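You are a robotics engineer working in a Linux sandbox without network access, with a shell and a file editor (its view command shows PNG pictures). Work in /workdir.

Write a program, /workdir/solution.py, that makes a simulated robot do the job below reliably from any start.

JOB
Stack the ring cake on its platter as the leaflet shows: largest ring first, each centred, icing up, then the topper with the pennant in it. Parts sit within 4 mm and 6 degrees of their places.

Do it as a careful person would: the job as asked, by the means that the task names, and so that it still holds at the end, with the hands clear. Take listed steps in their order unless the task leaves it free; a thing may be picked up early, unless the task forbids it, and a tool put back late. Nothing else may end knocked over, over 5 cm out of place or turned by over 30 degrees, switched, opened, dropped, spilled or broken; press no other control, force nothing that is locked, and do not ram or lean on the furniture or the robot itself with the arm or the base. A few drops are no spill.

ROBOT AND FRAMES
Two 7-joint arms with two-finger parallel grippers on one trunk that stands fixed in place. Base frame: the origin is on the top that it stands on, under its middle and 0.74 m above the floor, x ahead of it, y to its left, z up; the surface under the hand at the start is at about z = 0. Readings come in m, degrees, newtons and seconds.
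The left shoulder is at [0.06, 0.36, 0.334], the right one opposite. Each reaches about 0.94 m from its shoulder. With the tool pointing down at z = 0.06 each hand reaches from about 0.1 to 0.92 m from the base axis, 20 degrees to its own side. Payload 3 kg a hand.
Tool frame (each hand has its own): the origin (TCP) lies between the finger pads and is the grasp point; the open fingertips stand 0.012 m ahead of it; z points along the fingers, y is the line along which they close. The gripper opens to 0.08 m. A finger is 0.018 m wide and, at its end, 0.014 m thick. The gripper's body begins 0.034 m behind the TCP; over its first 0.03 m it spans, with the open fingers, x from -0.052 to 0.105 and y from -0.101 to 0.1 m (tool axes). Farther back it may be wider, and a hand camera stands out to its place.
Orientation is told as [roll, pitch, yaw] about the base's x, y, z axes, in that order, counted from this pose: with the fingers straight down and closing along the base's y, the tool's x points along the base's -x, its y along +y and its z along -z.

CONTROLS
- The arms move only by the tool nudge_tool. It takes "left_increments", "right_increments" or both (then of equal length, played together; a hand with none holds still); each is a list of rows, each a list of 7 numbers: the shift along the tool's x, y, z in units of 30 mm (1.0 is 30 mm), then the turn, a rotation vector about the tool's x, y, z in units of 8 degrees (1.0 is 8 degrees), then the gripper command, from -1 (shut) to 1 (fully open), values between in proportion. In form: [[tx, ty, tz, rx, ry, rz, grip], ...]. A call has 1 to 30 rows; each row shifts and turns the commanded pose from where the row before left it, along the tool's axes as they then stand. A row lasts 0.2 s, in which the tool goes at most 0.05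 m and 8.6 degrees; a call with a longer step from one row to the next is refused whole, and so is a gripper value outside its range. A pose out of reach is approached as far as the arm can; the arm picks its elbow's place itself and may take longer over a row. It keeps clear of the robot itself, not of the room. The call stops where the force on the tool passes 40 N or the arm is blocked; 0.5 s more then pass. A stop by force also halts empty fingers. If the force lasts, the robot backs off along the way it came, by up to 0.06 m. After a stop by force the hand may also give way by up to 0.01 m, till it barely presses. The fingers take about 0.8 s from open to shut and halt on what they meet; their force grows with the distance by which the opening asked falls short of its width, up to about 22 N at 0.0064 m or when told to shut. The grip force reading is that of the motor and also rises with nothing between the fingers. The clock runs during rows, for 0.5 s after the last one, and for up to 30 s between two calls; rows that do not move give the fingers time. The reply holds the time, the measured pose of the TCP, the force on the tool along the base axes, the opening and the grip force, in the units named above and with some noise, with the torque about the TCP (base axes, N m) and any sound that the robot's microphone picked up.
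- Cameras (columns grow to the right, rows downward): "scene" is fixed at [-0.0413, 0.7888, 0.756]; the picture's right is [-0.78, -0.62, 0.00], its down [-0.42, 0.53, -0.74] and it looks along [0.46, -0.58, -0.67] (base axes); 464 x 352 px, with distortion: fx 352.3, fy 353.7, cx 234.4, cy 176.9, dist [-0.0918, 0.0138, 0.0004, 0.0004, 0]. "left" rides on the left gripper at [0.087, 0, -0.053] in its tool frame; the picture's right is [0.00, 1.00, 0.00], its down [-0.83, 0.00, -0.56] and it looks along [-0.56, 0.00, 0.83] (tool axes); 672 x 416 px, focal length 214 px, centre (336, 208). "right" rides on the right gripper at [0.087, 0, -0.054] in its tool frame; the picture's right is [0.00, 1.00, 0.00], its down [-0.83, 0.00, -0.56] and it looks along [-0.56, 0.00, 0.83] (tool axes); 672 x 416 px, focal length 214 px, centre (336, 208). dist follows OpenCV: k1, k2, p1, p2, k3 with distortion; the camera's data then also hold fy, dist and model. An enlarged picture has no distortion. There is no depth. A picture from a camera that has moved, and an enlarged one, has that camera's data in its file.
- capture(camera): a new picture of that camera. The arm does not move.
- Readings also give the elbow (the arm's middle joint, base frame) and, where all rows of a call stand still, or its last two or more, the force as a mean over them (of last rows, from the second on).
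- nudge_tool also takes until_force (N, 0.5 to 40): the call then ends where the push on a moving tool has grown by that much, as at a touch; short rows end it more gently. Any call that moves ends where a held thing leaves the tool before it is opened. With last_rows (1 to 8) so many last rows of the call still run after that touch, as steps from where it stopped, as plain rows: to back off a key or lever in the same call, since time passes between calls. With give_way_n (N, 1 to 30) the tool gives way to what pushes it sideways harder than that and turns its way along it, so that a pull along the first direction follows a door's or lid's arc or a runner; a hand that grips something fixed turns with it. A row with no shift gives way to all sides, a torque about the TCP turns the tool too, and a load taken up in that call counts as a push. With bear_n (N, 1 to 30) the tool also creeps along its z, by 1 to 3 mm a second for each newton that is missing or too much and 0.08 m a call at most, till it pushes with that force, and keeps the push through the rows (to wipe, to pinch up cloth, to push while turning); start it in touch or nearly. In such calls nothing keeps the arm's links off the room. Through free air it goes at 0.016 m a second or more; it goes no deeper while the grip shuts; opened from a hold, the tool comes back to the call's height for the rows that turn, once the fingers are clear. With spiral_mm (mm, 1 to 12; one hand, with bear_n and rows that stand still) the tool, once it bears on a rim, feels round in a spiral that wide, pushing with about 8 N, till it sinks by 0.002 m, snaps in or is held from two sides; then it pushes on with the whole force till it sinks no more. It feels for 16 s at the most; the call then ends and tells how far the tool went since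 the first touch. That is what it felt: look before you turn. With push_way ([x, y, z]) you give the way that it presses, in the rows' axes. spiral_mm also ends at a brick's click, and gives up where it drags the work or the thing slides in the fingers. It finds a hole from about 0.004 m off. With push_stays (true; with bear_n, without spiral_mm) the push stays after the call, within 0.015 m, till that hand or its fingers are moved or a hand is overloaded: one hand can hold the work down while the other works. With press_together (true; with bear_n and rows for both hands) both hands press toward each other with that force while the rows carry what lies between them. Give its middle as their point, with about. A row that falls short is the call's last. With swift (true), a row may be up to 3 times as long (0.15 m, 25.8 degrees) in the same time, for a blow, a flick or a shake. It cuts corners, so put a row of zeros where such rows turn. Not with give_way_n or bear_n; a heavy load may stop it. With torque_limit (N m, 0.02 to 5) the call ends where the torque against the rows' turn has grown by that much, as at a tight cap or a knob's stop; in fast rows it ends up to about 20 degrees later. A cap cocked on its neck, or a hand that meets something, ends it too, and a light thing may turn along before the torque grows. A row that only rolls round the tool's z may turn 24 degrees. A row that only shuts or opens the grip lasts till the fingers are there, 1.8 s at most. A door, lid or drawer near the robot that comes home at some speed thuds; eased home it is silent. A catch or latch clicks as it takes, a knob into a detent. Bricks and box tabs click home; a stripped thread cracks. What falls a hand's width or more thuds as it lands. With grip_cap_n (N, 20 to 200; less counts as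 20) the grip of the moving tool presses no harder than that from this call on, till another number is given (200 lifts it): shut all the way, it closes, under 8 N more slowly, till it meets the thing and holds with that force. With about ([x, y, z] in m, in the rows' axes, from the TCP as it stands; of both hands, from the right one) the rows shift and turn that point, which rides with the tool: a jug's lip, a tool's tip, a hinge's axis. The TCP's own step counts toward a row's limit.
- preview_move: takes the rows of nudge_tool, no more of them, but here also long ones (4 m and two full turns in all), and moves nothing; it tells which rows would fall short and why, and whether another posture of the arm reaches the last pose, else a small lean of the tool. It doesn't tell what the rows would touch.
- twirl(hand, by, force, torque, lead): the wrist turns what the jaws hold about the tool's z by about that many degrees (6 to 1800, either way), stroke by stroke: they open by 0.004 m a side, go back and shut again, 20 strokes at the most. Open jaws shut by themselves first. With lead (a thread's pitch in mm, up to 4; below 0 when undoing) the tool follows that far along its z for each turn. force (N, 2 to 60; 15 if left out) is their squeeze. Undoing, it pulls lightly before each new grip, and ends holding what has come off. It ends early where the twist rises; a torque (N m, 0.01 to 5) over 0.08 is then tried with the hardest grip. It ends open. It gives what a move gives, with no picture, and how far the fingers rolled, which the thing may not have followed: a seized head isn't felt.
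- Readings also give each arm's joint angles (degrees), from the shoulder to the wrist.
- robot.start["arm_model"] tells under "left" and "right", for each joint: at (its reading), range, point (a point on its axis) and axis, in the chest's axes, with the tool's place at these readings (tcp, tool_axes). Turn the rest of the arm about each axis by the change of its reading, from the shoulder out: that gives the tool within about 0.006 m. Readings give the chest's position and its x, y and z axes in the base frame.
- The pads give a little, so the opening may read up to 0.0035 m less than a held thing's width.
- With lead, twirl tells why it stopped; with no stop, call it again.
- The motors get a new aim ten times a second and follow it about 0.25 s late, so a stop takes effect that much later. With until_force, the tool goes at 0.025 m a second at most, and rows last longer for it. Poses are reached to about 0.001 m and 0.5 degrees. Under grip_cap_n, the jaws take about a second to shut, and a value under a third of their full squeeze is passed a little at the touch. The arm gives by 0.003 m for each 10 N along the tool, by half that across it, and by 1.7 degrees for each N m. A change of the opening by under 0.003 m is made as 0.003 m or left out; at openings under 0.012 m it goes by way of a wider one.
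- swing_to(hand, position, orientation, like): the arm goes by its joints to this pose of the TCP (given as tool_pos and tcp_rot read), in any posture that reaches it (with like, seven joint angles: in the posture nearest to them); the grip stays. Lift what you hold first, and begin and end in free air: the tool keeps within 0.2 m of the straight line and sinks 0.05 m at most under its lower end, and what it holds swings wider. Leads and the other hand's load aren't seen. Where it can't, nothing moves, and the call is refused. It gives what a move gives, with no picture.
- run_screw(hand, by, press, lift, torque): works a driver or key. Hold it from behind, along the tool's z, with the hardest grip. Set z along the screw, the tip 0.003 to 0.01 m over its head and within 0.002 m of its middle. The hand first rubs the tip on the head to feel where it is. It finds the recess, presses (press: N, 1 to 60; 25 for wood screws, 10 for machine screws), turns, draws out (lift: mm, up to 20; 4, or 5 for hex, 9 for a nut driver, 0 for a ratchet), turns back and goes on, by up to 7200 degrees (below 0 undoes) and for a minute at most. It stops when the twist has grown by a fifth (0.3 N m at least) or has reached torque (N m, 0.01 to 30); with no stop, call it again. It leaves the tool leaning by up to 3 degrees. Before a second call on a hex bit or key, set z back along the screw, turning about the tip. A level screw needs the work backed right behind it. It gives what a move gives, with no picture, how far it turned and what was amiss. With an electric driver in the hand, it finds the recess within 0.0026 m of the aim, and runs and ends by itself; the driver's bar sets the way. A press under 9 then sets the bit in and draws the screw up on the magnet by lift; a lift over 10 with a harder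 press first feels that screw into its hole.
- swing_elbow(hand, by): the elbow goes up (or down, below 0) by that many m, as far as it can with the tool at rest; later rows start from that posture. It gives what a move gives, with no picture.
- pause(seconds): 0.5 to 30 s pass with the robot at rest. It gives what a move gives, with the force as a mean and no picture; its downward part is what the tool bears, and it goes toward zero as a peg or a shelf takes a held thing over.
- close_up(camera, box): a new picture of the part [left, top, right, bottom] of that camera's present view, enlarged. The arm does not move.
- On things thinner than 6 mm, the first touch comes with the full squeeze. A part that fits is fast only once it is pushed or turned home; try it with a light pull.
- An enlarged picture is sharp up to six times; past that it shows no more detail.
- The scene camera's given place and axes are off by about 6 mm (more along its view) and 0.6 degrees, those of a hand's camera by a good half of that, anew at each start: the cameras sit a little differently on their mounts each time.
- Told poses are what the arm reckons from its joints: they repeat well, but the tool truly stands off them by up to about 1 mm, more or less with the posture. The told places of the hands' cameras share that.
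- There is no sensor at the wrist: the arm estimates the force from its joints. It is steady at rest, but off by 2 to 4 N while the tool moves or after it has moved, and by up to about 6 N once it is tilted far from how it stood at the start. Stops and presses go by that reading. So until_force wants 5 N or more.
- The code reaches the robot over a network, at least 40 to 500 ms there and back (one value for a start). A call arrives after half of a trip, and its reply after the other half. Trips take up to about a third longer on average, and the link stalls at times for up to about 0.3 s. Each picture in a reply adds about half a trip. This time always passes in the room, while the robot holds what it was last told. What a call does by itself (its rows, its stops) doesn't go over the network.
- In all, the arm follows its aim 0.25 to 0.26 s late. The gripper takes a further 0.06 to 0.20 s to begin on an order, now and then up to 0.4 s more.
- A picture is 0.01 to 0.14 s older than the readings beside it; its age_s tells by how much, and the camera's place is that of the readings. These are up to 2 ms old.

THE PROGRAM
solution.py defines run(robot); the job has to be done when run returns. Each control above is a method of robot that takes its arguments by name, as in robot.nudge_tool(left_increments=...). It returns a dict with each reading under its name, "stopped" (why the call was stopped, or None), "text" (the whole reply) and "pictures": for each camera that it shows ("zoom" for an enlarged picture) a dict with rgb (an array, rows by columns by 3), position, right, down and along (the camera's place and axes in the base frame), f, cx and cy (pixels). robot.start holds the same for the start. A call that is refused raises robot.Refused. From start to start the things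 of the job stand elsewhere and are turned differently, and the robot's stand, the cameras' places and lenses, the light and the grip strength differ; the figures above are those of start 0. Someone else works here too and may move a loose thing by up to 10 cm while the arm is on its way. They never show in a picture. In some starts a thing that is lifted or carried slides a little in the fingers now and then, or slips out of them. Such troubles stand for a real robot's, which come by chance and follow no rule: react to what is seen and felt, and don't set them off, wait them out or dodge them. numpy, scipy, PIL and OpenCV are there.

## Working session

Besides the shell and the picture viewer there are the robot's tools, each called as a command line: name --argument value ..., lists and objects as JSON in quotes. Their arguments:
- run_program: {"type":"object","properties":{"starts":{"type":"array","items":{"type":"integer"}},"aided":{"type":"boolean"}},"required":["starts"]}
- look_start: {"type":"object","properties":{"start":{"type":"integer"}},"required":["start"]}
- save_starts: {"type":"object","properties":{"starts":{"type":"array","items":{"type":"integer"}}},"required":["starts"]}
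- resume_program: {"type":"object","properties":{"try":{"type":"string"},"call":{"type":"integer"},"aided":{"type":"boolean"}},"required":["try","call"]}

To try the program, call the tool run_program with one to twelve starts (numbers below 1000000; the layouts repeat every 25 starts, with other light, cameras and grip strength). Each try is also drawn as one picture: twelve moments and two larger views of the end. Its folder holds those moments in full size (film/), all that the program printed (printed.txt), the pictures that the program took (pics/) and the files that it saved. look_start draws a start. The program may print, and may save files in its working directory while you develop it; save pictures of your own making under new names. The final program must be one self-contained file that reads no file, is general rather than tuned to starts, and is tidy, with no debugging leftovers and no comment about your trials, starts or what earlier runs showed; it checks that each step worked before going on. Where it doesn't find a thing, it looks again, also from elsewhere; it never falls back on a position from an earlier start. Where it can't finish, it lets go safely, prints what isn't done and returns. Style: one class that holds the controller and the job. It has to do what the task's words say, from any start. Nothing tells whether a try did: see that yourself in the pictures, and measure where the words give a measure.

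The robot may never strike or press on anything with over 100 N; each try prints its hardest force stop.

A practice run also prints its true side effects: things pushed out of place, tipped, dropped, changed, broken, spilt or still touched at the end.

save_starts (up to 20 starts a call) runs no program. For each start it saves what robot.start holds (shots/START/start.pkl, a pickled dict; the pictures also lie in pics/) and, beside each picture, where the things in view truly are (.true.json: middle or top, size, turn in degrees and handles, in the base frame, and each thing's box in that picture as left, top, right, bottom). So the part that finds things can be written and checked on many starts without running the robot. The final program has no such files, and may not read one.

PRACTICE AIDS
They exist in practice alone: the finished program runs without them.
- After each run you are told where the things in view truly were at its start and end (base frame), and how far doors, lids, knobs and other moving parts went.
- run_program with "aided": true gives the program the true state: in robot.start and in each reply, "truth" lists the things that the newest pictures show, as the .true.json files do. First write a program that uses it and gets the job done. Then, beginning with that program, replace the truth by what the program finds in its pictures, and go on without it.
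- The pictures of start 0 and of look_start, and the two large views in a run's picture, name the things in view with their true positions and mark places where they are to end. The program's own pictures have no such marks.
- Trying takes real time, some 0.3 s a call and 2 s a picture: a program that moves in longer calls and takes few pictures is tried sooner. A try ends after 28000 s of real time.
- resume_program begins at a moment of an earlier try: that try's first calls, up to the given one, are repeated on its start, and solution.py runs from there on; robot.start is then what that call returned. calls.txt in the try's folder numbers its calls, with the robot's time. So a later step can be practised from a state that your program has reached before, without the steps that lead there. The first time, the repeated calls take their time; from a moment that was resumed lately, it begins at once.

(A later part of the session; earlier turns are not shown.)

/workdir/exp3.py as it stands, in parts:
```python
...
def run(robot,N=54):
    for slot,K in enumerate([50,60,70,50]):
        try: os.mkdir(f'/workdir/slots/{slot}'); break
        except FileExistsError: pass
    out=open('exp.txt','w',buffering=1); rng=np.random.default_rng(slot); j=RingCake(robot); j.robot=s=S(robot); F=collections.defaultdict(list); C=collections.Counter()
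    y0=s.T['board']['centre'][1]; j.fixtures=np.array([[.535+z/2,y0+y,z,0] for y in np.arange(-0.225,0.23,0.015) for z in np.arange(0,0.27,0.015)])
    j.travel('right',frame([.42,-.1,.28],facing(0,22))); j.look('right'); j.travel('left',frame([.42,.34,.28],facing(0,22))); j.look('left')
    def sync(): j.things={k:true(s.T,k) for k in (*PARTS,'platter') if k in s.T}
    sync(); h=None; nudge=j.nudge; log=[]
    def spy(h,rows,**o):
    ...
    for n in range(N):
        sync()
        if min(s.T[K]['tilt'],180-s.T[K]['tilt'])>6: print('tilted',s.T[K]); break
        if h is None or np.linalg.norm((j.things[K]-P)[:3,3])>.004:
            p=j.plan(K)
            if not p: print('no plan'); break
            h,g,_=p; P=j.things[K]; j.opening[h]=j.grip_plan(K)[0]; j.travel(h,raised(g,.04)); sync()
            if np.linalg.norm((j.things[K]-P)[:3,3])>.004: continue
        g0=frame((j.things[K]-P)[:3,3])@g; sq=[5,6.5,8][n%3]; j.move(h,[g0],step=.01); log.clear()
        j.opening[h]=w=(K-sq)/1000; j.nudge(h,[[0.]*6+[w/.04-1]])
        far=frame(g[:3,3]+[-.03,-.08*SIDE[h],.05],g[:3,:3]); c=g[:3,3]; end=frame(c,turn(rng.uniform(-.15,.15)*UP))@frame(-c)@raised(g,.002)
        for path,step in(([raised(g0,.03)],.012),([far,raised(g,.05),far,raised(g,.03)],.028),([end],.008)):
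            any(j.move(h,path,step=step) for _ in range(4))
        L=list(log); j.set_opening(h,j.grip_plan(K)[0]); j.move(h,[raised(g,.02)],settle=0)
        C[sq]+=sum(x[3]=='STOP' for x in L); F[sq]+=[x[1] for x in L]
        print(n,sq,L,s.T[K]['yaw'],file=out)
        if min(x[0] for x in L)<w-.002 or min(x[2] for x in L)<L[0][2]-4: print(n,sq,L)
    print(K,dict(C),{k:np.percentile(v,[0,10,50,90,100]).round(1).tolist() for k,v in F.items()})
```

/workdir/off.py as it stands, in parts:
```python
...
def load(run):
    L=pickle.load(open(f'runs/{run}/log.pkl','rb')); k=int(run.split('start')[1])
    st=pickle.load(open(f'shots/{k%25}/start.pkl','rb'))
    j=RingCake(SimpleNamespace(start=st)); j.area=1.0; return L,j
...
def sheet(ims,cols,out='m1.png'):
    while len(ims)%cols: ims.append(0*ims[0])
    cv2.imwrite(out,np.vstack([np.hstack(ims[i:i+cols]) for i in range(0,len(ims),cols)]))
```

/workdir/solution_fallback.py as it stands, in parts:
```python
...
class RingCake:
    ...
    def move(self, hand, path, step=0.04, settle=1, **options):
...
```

run_program --starts '[7,14,3]' --aided true

```text
start 7: the program ran to its end; ended at 671 s after 414 calls; force stops 2, the hardest at 40 N; side effects: cake ring broken; picture: runs/029_start7/film.png
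truly, at the start (base frame, m): almond cake ring middle [0.44, -0.205, 0.012], turned -90.0 degrees; almond cake ring middle [0.445, -0.025, 0.012], turned -90.0 degrees; almond cake ring middle [0.511, 0.494, 0.012], turned -79.0 degrees; almond cake ring middle [0.285, 0.055, 0.012], turned -90.0 degrees; almond cake ring middle [0.31, 0.435, 0.012], turned -90.0 degrees; almond cake ring middle [0.295, -0.09, 0.012], turned -90.0 degrees; almond cake ring middle [0.271, -0.213, 0.012], turned -117.0 degrees; almond cake ring middle [0.47, 0.12, 0.012], turned -90.0 degrees; almond cake ring middle [0.46, 0.348, 0.012], turned -172.0 degrees; almond cake ring middle [0.338, 0.576, 0.012], turned -93.0 degrees; almond cake ring middle [0.44, -0.205, 0.012], turned -90.0 degrees; striped cake topper middle [0.485, 0.275, 0.029], turned -90.0 degrees; cake pennant middle [0.485, 0.19, 0.046], turned -90.0 degrees; ring cake leaflet middle [0.63, 0.145, 0.133], turned -90.0 degrees; pastry board middle [0.36, 0.145, 0.013], turned -90.0 degrees; cake platter middle [0.3, 0.25, 0.015], turned -90.0 degrees
truly, at the end (base frame, m): almond cake ring middle [0.44, -0.205, 0.012], turned -90.0 degrees; almond cake ring middle [0.445, -0.025, 0.012], turned -90.0 degrees; almond cake ring middle [0.511, 0.494, 0.012], turned -80.0 degrees; almond cake ring middle [0.285, 0.055, 0.012], turned -90.0 degrees; almond cake ring middle [0.31, 0.435, 0.012], turned -90.0 degrees; almond cake ring middle [0.295, -0.09, 0.012], turned -90.0 degrees; almond cake ring middle [0.271, -0.213, 0.012], turned -117.0 degrees; almond cake ring middle [0.47, 0.12, 0.012], turned -90.0 degrees; almond cake ring middle [0.423, 0.392, 0.01], turned -162.0 degrees; almond cake ring middle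 [0.338, 0.576, 0.012], turned -93.0 degrees; almond cake ring middle [0.44, -0.205, 0.012], turned -90.0 degrees; striped cake topper middle [0.485, 0.275, 0.029], turned -90.0 degrees; cake pennant middle [0.484, 0.189, 0.046], turned -89.0 degrees; cake platter middle [0.3, 0.25, 0.015], turned -90.0 degrees; pastry board middle [0.36, 0.145, 0.013], turned -90.0 degrees; ring cake leaflet middle [0.63, 0.145, 0.133], turned -90.0 degrees
21 5 [(0.0655, 1.7, -9, ''), (0.0655, 1.3, -10, ''), (0.0654, 1.0, -14, ''), (0.0654, 1.2, -11, '')]
38 8 [(0.0625, 3.0, -9, ''), (0.0614, 0.1, -39, 'STOP'), (0.0614, 0.1, -39, ''), (0.0614, 0.0, -39, ''), (0.0614, 0.1, -19, 'STOP'), (0.0614, 0.0, -18, ''), (0.0614, 0.0, -18, '')]
70 {8: 4, 5: 10, 6.5: 16} {8: [0.0, 1.5, 2.2, 2.8, 8.6], 5: [0.6, 0.9, 1.2, 1.9, 2.9], 6.5: [0.8, 1.3, 1.9, 2.6, 3.7]}

start 14: the program crashed; ended at 0 s after 0 calls; force stops 0; side effects: none; picture: runs/029_start14/film.png
truly, at the start (base frame, m): almond cake ring middle [0.44, -0.205, 0.012], turned -90.0 degrees; almond cake ring middle [0.445, -0.025, 0.012], turned -90.0 degrees; almond cake ring middle [0.483, 0.487, 0.012], turned -97.0 degrees; almond cake ring middle [0.285, 0.055, 0.012], turned -90.0 degrees; almond cake ring middle [0.31, 0.435, 0.012], turned -90.0 degrees; almond cake ring middle [0.295, -0.09, 0.012], turned -90.0 degrees; almond cake ring middle [0.29, -0.225, 0.012], turned -90.0 degrees; almond cake ring middle [0.47, 0.12, 0.012], turned -90.0 degrees; almond cake ring middle [0.465, 0.36, 0.012], turned -90.0 degrees; almond cake ring middle [0.33, 0.548, 0.012], turned -90.0 degrees; almond cake ring middle [0.44, -0.205, 0.012], turned -90.0 degrees; striped cake topper middle [0.485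, 0.275, 0.029], turned -90.0 degrees; cake pennant middle [0.485, 0.19, 0.046], turned -90.0 degrees; ring cake leaflet middle [0.634, 0.15, 0.133], turned -90.0 degrees; yellow t-shirt middle [0.356, -0.375, 0.045], its own corners (two of the hem, then the upper outer ends) [[0.354, -0.438, 0.007], [0.351, -0.386, 0.006], [0.452, -0.319, 0.006], [0.273, -0.424, 0.006]], the middle of its top edge [0.38, -0.322, 0.021], 16% lying open; washing trug middle [0.36, -0.377, 0.035], turned -90.0 degrees
truly, at the end (base frame, m): almond cake ring middle [0.44, -0.205, 0.012], turned -90.0 degrees; almond cake ring middle [0.445, -0.025, 0.012], turned -90.0 degrees; almond cake ring middle [0.483, 0.487, 0.012], turned -97.0 degrees; almond cake ring middle [0.285, 0.055, 0.012], turned -90.0 degrees; almond cake ring middle [0.31, 0.435, 0.012], turned -90.0 degrees; almond cake ring middle [0.295, -0.09, 0.012], turned -90.0 degrees; almond cake ring middle [0.29, -0.225, 0.012], turned -90.0 degrees; almond cake ring middle [0.47, 0.12, 0.012], turned -90.0 degrees; almond cake ring middle [0.465, 0.36, 0.012], turned -90.0 degrees; almond cake ring middle [0.33, 0.548, 0.012], turned -90.0 degrees; almond cake ring middle [0.44, -0.205, 0.012], turned -90.0 degrees; striped cake topper middle [0.485, 0.275, 0.029], turned -90.0 degrees; cake pennant middle [0.485, 0.19, 0.046], turned -90.0 degrees; ring cake leaflet middle [0.634, 0.15, 0.133], turned -90.0 degrees; yellow t-shirt middle [0.356, -0.375, 0.045], its own corners (two of the hem, then the upper outer ends) [[0.354, -0.438, 0.007], [0.351, -0.386, 0.006], [0.452, -0.319, 0.006], [0.273, -0.424, 0.006]], the middle of its top edge [0.38, -0.322, 0.021], 16% lying open; washing trug middle [0.36, -0.377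, 0.035], turned -90.0 degrees
Traceback (most recent call last):
  File "/workdir/exp3.py", line 8, in run
    y0=s.T['board']['centre'][1]; j.fixtures=np.array([[.535+z/2,y0+y,z,0] for y in np.arange(-0.225,0.23,0.015) for z in np.arange(0,0.27,0.015)])
       ~~~^^^^^^^^^
KeyError: 'board'

start 3: the program ran to its end; ended at 641 s after 389 calls; force stops 18, the hardest at 40 N; side effects: none; picture: runs/029_start3/film.png
truly, at the start (base frame, m): almond cake ring middle [0.44, -0.255, 0.012], turned -90.0 degrees; almond cake ring middle [0.445, -0.075, 0.012], turned -90.0 degrees; almond cake ring middle [0.45, 0.445, 0.012], turned -90.0 degrees; almond cake ring middle [0.285, 0.005, 0.012], turned -90.0 degrees; almond cake ring middle [0.31, 0.385, 0.012], turned -90.0 degrees; almond cake ring middle [0.295, -0.14, 0.012], turned -90.0 degrees; almond cake ring middle [0.273, -0.269, 0.012], turned -35.0 degrees; almond cake ring middle [0.47, 0.07, 0.012], turned -90.0 degrees; almond cake ring middle [0.465, 0.31, 0.012], turned -90.0 degrees; almond cake ring middle [0.33, 0.498, 0.012], turned -90.0 degrees; almond cake ring middle [0.44, -0.255, 0.012], turned -90.0 degrees; striped cake topper middle [0.485, 0.225, 0.029], turned -90.0 degrees; cake pennant middle [0.485, 0.14, 0.046], turned -90.0 degrees; ring cake leaflet middle [0.63, 0.095, 0.133], turned -90.0 degrees; cake platter middle [0.3, 0.2, 0.015], turned -90.0 degrees; pastry board middle [0.36, 0.095, 0.013], turned -90.0 degrees
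truly, at the end (base frame, m): almond cake ring middle [0.44, -0.255, 0.012], turned -90.0 degrees; almond cake ring middle [0.445, -0.075, 0.012], turned -90.0 degrees; almond cake ring middle [0.45, 0.445, 0.012], turned -90.0 degrees; almond cake ring middle [0.285, 0.005, 0.012], turned -90.0 degrees; almond cake ring middle [0.31, 0.385, 0.012], turned -90.0 degrees; almond cake ring middle [0.295, -0.14, 0.012], turned -90.0 degrees; almond cake ring middle [0.273, -0.269, 0.012], turned -35.0 degrees; almond cake ring middle [0.47, 0.07, 0.012], turned -90.0 degrees; almond cake ring middle [0.465, 0.31, 0.012], turned -90.0 degrees; almond cake ring middle [0.33, 0.498, 0.012], turned -90.0 degrees; almond cake ring middle [0.406, -0.187, 0.023], turned -100.0 degrees; striped cake topper middle [0.485, 0.225, 0.029], turned -90.0 degrees; cake pennant middle [0.484, 0.139, 0.046], turned -89.0 degrees; yellow t-shirt middle [0.356, -0.425, 0.045], its own corners (two of the hem, then the upper outer ends) [[0.354, -0.488, 0.007], [0.351, -0.436, 0.006], [0.452, -0.369, 0.006], [0.273, -0.474, 0.006]], the middle of its top edge [0.38, -0.372, 0.021], 16% lying open; washing trug middle [0.36, -0.427, 0.035], turned -90.0 degrees; pastry board middle [0.36, 0.095, 0.013], turned -90.0 degrees
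5 8 [(0.0403, 21.1, -7, ''), (0.0423, 0.1, -7, 'STOP'), (0.042, 0.1, -37, ''), (0.042, 0.0, -37, ''), (0.042, 0.0, -18, 'STOP'), (0.042, 0.1, -19, 'STOP'), (0.042, 0.0, -18, 'STOP'), (0.042, 0.1, -18, 'STOP')]
10 6.5 [(0.0432, 7.6, -7, ''), (0.0438, 0.2, -9, 'STOP'), (0.0435, 0.1, -37, ''), (0.0435, 0.0, -38, ''), (0.0435, 0.4, -19, 'STOP'), (0.0435, 0.1, -19, 'STOP'), (0.0435, 0.2, -18, 'STOP'), (0.0435, 0.4, -18, 'STOP')]
13 6.5 [(0.0441, 2.7, -7, ''), (0.0438, 1.3, -7, ''), (0.0438, 1.5, -14, ''), (0.0444, 3.5, -10, '')]
35 8 [(0.0429, 3.1, -7, ''), (0.0426, 2.3, -7, ''), (0.042, 0.2, -57, 'STOP'), (0.042, 0.0, -38, ''), (0.042, 0.0, -18, 'STOP'), (0.042, 0.0, -18, 'STOP'), (0.042, 0.6, -18, 'STOP'), (0.0418, 0.0, -18, 'STOP')]
38 8 [(0.0435, 3.0, -7, ''), (0.0374, 12.8, -7, 'STOP'), (0.042, 0.0, -37, ''), (0.042, 0.0, -37, ''), (0.042, 0.0, -18, 'STOP'), (0.042, 0.0, -18, 'STOP'), (0.042, 0.1, -19, 'STOP'), (0.042, 0.1, -18, 'STOP')]
48 5 [(0.0452, 1.6, -7, ''), (0.0455, 2.3, -8, ''), (0.0447, 0.1, -45, 'STOP'), (0.0447, 0.0, -25, ''), (0.0447, 0.1, 3, '')]
tilted {'name': 'almond cake ring', 'centre': [0.406, -0.187, 0.023], 'size': [0.05, 0.05, 0.013], 'yaw': -100.0, 'tilt': 32, 'foot_top_z': [-0.001, 0.046]}
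50 {5: 5, 6.5: 9, 8: 19} {5: [0.0, 1.0, 1.6, 3.1, 4.2], 6.5: [0.0, 0.8, 1.7, 3.1, 7.6], 8: [0.0, 0.0, 2.1, 4.1, 21.1]}
```

```bash
cd /workdir; rm -rf slots; mkdir slots; python3 - <<'E'
s=open('exp3.py').read()
s=s.replace("[50,60,70,50]","[50,50,60]").replace("y0=s.T['board']['centre'][1];","y0=s.T[150]['centre'][1]+.35;").replace("sq=[5,6.5,8][n%3]","sq=[2.5,3.5,4.5][n%3]+(K==60)*.7").replace("N=54","N=66")
s=s.replace("            any(j.move(h,path,step=step) for _ in range(4))","            if log[-1][2]>-20: any(j.move(h,path,step=step,**({'until_force':6} if step<.01 else {})) for _ in range(4))")
s=s.replace("F[sq]+=[x[1] for x in L]","F[sq]+=[x[1] for x in L]; F['sink%s'%sq].append(L[0][2]-min(x[2] for x in L))")
s=s.replace("rng.uniform(-.15,.15)","rng.uniform(-.25,.25)")
open('exp3.py','w').write(s)
E
```

```text
(no output)
```

run_program --starts '[0,1,2]' --aided true

```text
start 0: the program ran to its end; ended at 78 s after 46 calls; force stops 0; side effects: cake ring is still touched; picture: runs/030_start0/film.png
truly, at the start (base frame, m): almond cake ring middle [0.44, -0.205, 0.012], turned -90.0 degrees; almond cake ring middle [0.445, -0.025, 0.012], turned -90.0 degrees; almond cake ring middle [0.45, 0.495, 0.012], turned -90.0 degrees; almond cake ring middle [0.285, 0.055, 0.012], turned -90.0 degrees; almond cake ring middle [0.31, 0.435, 0.012], turned -90.0 degrees; almond cake ring middle [0.295, -0.09, 0.012], turned -90.0 degrees; almond cake ring middle [0.306, -0.211, 0.012], turned 1.0 degrees; almond cake ring middle [0.47, 0.12, 0.012], turned -90.0 degrees; almond cake ring middle [0.465, 0.36, 0.012], turned -90.0 degrees; almond cake ring middle [0.33, 0.548, 0.012], turned -90.0 degrees; almond cake ring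 middle [0.44, -0.205, 0.012], turned -90.0 degrees; striped cake topper middle [0.485, 0.275, 0.029], turned -90.0 degrees; cake pennant middle [0.485, 0.19, 0.046], turned -90.0 degrees; ring cake leaflet middle [0.63, 0.145, 0.133], turned -90.0 degrees; cake platter middle [0.3, 0.25, 0.015], turned -90.0 degrees; pastry board middle [0.36, 0.145, 0.013], turned -90.0 degrees
truly, at the end (base frame, m): almond cake ring middle [0.44, -0.205, 0.012], turned -90.0 degrees; almond cake ring middle [0.445, -0.025, 0.012], turned -90.0 degrees; almond cake ring middle [0.45, 0.495, 0.012], turned -90.0 degrees; almond cake ring middle [0.285, 0.055, 0.012], turned -90.0 degrees; almond cake ring middle [0.31, 0.435, 0.012], turned -90.0 degrees; almond cake ring middle [0.295, -0.09, 0.012], turned -90.0 degrees; almond cake ring middle [0.306, -0.211, 0.012], turned 1.0 degrees; almond cake ring middle [0.47, 0.12, 0.012], turned -90.0 degrees; almond cake ring middle [0.465, 0.36, 0.012], turned -90.0 degrees; almond cake ring middle [0.33, 0.548, 0.012], turned -90.0 degrees; almond cake ring middle [0.425, -0.165, 0.02], turned -72.0 degrees; striped cake topper middle [0.485, 0.275, 0.029], turned -90.0 degrees; cake pennant middle [0.485, 0.19, 0.046], turned -90.0 degrees; yellow t-shirt middle [0.356, -0.375, 0.045], its own corners (two of the hem, then the upper outer ends) [[0.354, -0.438, 0.007], [0.351, -0.386, 0.006], [0.452, -0.319, 0.006], [0.273, -0.424, 0.006]], the middle of its top edge [0.38, -0.322, 0.021], 16% lying open; washing trug middle [0.36, -0.377, 0.035], turned -90.0 degrees; pastry board middle [0.36, 0.145, 0.013], turned -90.0 degrees
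3 2.5 [(0.0481, 0.9, -6, ''), (0.0479, 1.3, -7, ''), (0.0473, 0.0, -29, 'STOP'), (0.0473, 0.1, -29, '')]
tilted {'name': 'almond cake ring', 'centre': [0.425, -0.165, 0.02], 'size': [0.05, 0.05, 0.013], 'yaw': -72.0, 'tilt': 21, 'foot_top_z': [0.004, 0.036]}
50 {2.5: 2, 3.5: 0, 4.5: 1} {2.5: [0.0, 0.1, 0.9, 1.4, 1.7], 'sink2.5': [0.0, 2.3, 11.5, 20.7, 23.0], 3.5: [0.9, 0.9, 1.2, 1.6, 1.7], 'sink3.5': [4.0, 4.0, 4.0, 4.0, 4.0], 4.5: [0.8, 0.9, 1.7, 2.4, 2.9], 'sink4.5': [2.0, 2.0, 2.0, 2.0, 2.0]}

start 1: the program ran to its end; ended at 785 s after 460 calls; force stops 1, the hardest at 40 N; side effects: none; picture: runs/030_start1/film.png
truly, at the start (base frame, m): almond cake ring middle [0.44, -0.205, 0.012], turned -90.0 degrees; almond cake ring middle [0.445, -0.025, 0.012], turned -90.0 degrees; almond cake ring middle [0.45, 0.495, 0.012], turned -90.0 degrees; almond cake ring middle [0.285, 0.055, 0.012], turned -90.0 degrees; almond cake ring middle [0.31, 0.435, 0.012], turned -90.0 degrees; almond cake ring middle [0.295, -0.09, 0.012], turned -90.0 degrees; almond cake ring middle [0.274, -0.222, 0.012], turned 20.0 degrees; almond cake ring middle [0.47, 0.12, 0.012], turned -90.0 degrees; almond cake ring middle [0.446, 0.347, 0.012], turned -2.0 degrees; almond cake ring middle [0.33, 0.548, 0.012], turned -90.0 degrees; almond cake ring middle [0.44, -0.205, 0.012], turned -90.0 degrees; striped cake topper middle [0.485, 0.275, 0.029], turned -90.0 degrees; cake pennant middle [0.485, 0.19, 0.046], turned -90.0 degrees; ring cake leaflet middle [0.63, 0.145, 0.133], turned -90.0 degrees; cake platter middle [0.3, 0.25, 0.015], turned -90.0 degrees; pastry board middle [0.36, 0.145, 0.013], turned -90.0 degrees
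truly, at the end (base frame, m): almond cake ring middle [0.44, -0.205, 0.012], turned -90.0 degrees; almond cake ring middle [0.442, 0.005, 0.012], turned -90.0 degrees; almond cake ring middle [0.45, 0.495, 0.012], turned -90.0 degrees; almond cake ring middle [0.285, 0.055, 0.012], turned -90.0 degrees; almond cake ring middle [0.31, 0.435, 0.012], turned -90.0 degrees; almond cake ring middle [0.295, -0.09, 0.012], turned -90.0 degrees; almond cake ring middle [0.274, -0.222, 0.012], turned 20.0 degrees; almond cake ring middle [0.47, 0.12, 0.012], turned -90.0 degrees; almond cake ring middle [0.446, 0.347, 0.012], turned -2.0 degrees; almond cake ring middle [0.33, 0.548, 0.012], turned -90.0 degrees; almond cake ring middle [0.44, -0.205, 0.012], turned -81.0 degrees; striped cake topper middle [0.485, 0.275, 0.029], turned -90.0 degrees; cake pennant middle [0.485, 0.189, 0.046], turned -90.0 degrees; washing trug middle [0.36, -0.377, 0.035], turned -90.0 degrees; pastry board middle [0.36, 0.145, 0.013], turned -90.0 degrees; ring cake leaflet middle [0.63, 0.145, 0.133], turned -90.0 degrees
7 3.5 [(0.0403, 8.7, -7, 'STOP'), (0.0469, 1.5, -8, ''), (0.0469, 1.3, -8, ''), (0.0469, 1.4, -8, '')]
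8 4.5 [(0.0398, 10.3, -8, 'STOP'), (0.0455, 0.1, -37, '')]
9 2.5 [(0.0444, 16.3, -7, ''), (0.0477, 0.2, -37, '')]
13 3.5 [(0.0469, 0.1, -6, ''), (0.0469, 0.0, -36, '')]
14 4.5 [(0.0429, 19.0, -7, ''), (0.0458, 0.1, -36, '')]
15 2.5 [(0.0477, 0.0, -6, ''), (0.0477, 0.1, -36, '')]
31 3.5 [(0.0442, 2.5, -6, 'STOP'), (0.0471, 0.0, -36, '')]
33 2.5 [(0.0477, 0.2, -5, ''), (0.0477, 0.1, -36, '')]
34 3.5 [(0.042, 14.4, -5, ''), (0.0464, 0.0, -35, '')]
39 2.5 [(0.0431, 14.5, -7, ''), (0.0475, 0.0, -36, '')]
42 2.5 [(0.048, 2.0, -7, ''), (0.0462, 2.5, -7, 'STOP'), (0.0486, 0.1, -37, '')]
44 4.5 [(0.0458, 0.1, -7, ''), (0.0451, 0.1, -37, '')]
46 3.5 [(0.0442, 3.0, -7, 'STOP'), (0.0466, 0.4, -16, ''), (0.0466, 0.9, -17, ''), (0.0469, 0.9, -9, '')]
51 2.5 [(0.0453, 3.7, -6, ''), (0.048, 0.1, -36, '')]
57 2.5 [(0.0427, 13.1, -7, ''), (0.0475, 0.2, -37, '')]
60 2.5 [(0.0477, 0.0, -6, ''), (0.0477, 0.0, -36, '')]
63 2.5 [(0.0464, 6.8, -6, ''), (0.0486, 0.2, -36, '')]
64 3.5 [(0.0398, 8.4, -6, 'STOP'), (0.0449, 21.5, -10, ''), (0.046, 0.0, -36, '')]
50 {2.5: 3, 3.5: 8, 4.5: 13} {2.5: [0.0, 0.1, 1.3, 3.1, 16.3], 'sink2.5': [1.0, 1.0, 1.0, 30.0, 31.0], 3.5: [0.0, 0.5, 1.4, 3.8, 21.5], 'sink3.5': [0.0, 1.0, 1.5, 30.0, 30.0], 4.5: [0.0, 0.9, 1.8, 3.6, 19.0], 'sink4.5': [0.0, 1.0, 1.0, 26.5, 30.0]}

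start 2: the program ran to its end; ended at 855 s after 476 calls; force stops 0; side effects: none; picture: runs/030_start2/film.png
truly, at the start (base frame, m): almond cake ring middle [0.44, -0.205, 0.012], turned -90.0 degrees; almond cake ring middle [0.445, -0.025, 0.012], turned -90.0 degrees; almond cake ring middle [0.45, 0.495, 0.012], turned -90.0 degrees; almond cake ring middle [0.285, 0.055, 0.012], turned -90.0 degrees; almond cake ring middle [0.31, 0.435, 0.012], turned -90.0 degrees; almond cake ring middle [0.295, -0.09, 0.012], turned -90.0 degrees; almond cake ring middle [0.29, -0.225, 0.012], turned -90.0 degrees; almond cake ring middle [0.47, 0.12, 0.012], turned -90.0 degrees; almond cake ring middle [0.448, 0.346, 0.012], turned 7.0 degrees; almond cake ring middle [0.33, 0.548, 0.012], turned -90.0 degrees; almond cake ring middle [0.44, -0.205, 0.012], turned -90.0 degrees; striped cake topper middle [0.485, 0.275, 0.029], turned -90.0 degrees; cake pennant middle [0.485, 0.19, 0.046], turned -90.0 degrees; ring cake leaflet middle [0.63, 0.145, 0.133], turned -90.0 degrees; cake platter middle [0.3, 0.25, 0.015], turned -90.0 degrees; pastry board middle [0.36, 0.145, 0.013], turned -90.0 degrees
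truly, at the end (base frame, m): almond cake ring middle [0.44, -0.205, 0.012], turned -90.0 degrees; almond cake ring middle [0.445, -0.025, 0.012], turned -90.0 degrees; almond cake ring middle [0.45, 0.495, 0.012], turned -90.0 degrees; almond cake ring middle [0.285, 0.055, 0.012], turned -90.0 degrees; almond cake ring middle [0.31, 0.435, 0.012], turned -90.0 degrees; almond cake ring middle [0.295, -0.09, 0.012], turned -90.0 degrees; almond cake ring middle [0.29, -0.225, 0.012], turned -90.0 degrees; almond cake ring middle [0.47, 0.12, 0.012], turned -90.0 degrees; almond cake ring middle [0.448, 0.346, 0.012], turned 7.0 degrees; almond cake ring middle [0.331, 0.547, 0.012], turned -100.0 degrees; almond cake ring middle [0.44, -0.205, 0.012], turned -90.0 degrees; striped cake topper middle [0.485, 0.275, 0.029], turned -90.0 degrees; cake pennant middle [0.485, 0.189, 0.046], turned -90.0 degrees; cake platter middle [0.3, 0.25, 0.015], turned -90.0 degrees; pastry board middle [0.36, 0.145, 0.013], turned -90.0 degrees
3 3.2 [(0.0561, 2.1, -8, 'STOP'), (0.0573, 0.0, -38, '')]
22 4.2 [(0.0495, 12.3, -9, 'STOP'), (0.0561, 0.0, -39, '')]
23 5.2 [(0.0525, 4.5, -8, 'STOP'), (0.0552, 0.1, -39, '')]
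25 4.2 [(0.0564, 1.3, -8, ''), (0.0513, 1.9, -11, 'STOP'), (0.0561, 0.1, -39, '')]
32 5.2 [(0.048, 9.8, -9, 'STOP'), (0.0552, 1.6, -9, ''), (0.0552, 1.6, -9, ''), (0.0552, 1.1, -10, '')]
38 5.2 [(0.0513, 21.6, -9, 'STOP'), (0.0549, 1.4, -10, ''), (0.0549, 0.8, -10, ''), (0.0549, 1.0, -10, '')]
39 3.2 [(0.0543, 2.9, -9, 'STOP'), (0.0573, 0.1, -39, '')]
41 5.2 [(0.048, 12.3, -9, 'STOP'), (0.0552, 1.1, -9, ''), (0.0552, 1.4, -9, ''), (0.0552, 1.6, -9, '')]
63 3.2 [(0.0543, 3.2, -9, 'STOP'), (0.057, 0.1, -38, '')]
60 {3.2: 16, 4.2: 20, 5.2: 10} {3.2: [0.0, 0.6, 1.3, 2.1, 3.2], 'sink3.2': [1.0, 1.0, 1.0, 26.3, 30.0], 4.2: [0.0, 0.9, 1.6, 2.3, 12.3], 'sink4.2': [0.0, 0.0, 1.0, 3.0, 31.0], 5.2: [0.1, 1.2, 1.7, 2.4, 21.6], 'sink5.2': [0.0, 0.1, 1.0, 1.0, 31.0]}
```

```bash
cd /workdir; cat > t12.py <<'E'
from off import *
ims=[]
for run,k in(('017_start7','topper'),('015_start8','pennant')):
    L,j=load(run); C=[]
    for i,e in enumerate(L):
        if e.get('pictures') and 'T' in e and k in e['T'] and e['T'][k]['tilt']>60:
            for n,p in e['pictures'].items():
                if n=='scene': continue
                c=np.array(e['T'][k]['centre'])-p['position']; z=c@p['along']; u=np.array([c@p['right'],c@p['down']])/z*p['f']+[p['cx'],p['cy']]
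                if z>.05 and 40<u[0]<630 and 40<u[1]<380: C.append((p['f']/z,i,n,u,p))
    C.sort(key=lambda c:-c[0]); print(run,len(C),[(round(c[0]),c[1]) for c in C[:8]],L[-1]['T'][k])
    for s,i,n,u,p in (C[0],C[len(C)//3],C[-1]):
        w=int(s*.06); im=cv2.getRectSubPix(p['rgb'],(2*w,2*w),tuple(map(float,u))); ims.append(cv2.resize(im,(330,330),interpolation=cv2.INTER_CUBIC)[...,::-1].copy())
sheet(ims,3)
E
python3 t12.py
```

```text
017_start7 42 [(2631, 554), (2627, 522), (2622, 490), (2600, 502), (2596, 534), (1662, 392), (1661, 448), (1661, 364)] {'name': 'striped cake topper', 'centre': [0.409, 0.304, 0.02], 'size': [0.032, 0.032, 0.041], 'yaw': 105.0, 'tilt': 99, 'foot_top_z': [-0.003, 0.042]}
015_start8 22 [(3393, 387), (3388, 413), (3385, 400), (3383, 374), (3381, 361), (2539, 371), (2536, 358), (2536, 397)] {'name': 'cake pennant', 'centre': [0.199, 0.121, 0.007], 'size': [0.046, 0.009, 0.084], 'yaw': 160.0, 'tilt': 89, 'foot_top_z': [-0.001, 0.015]}
```

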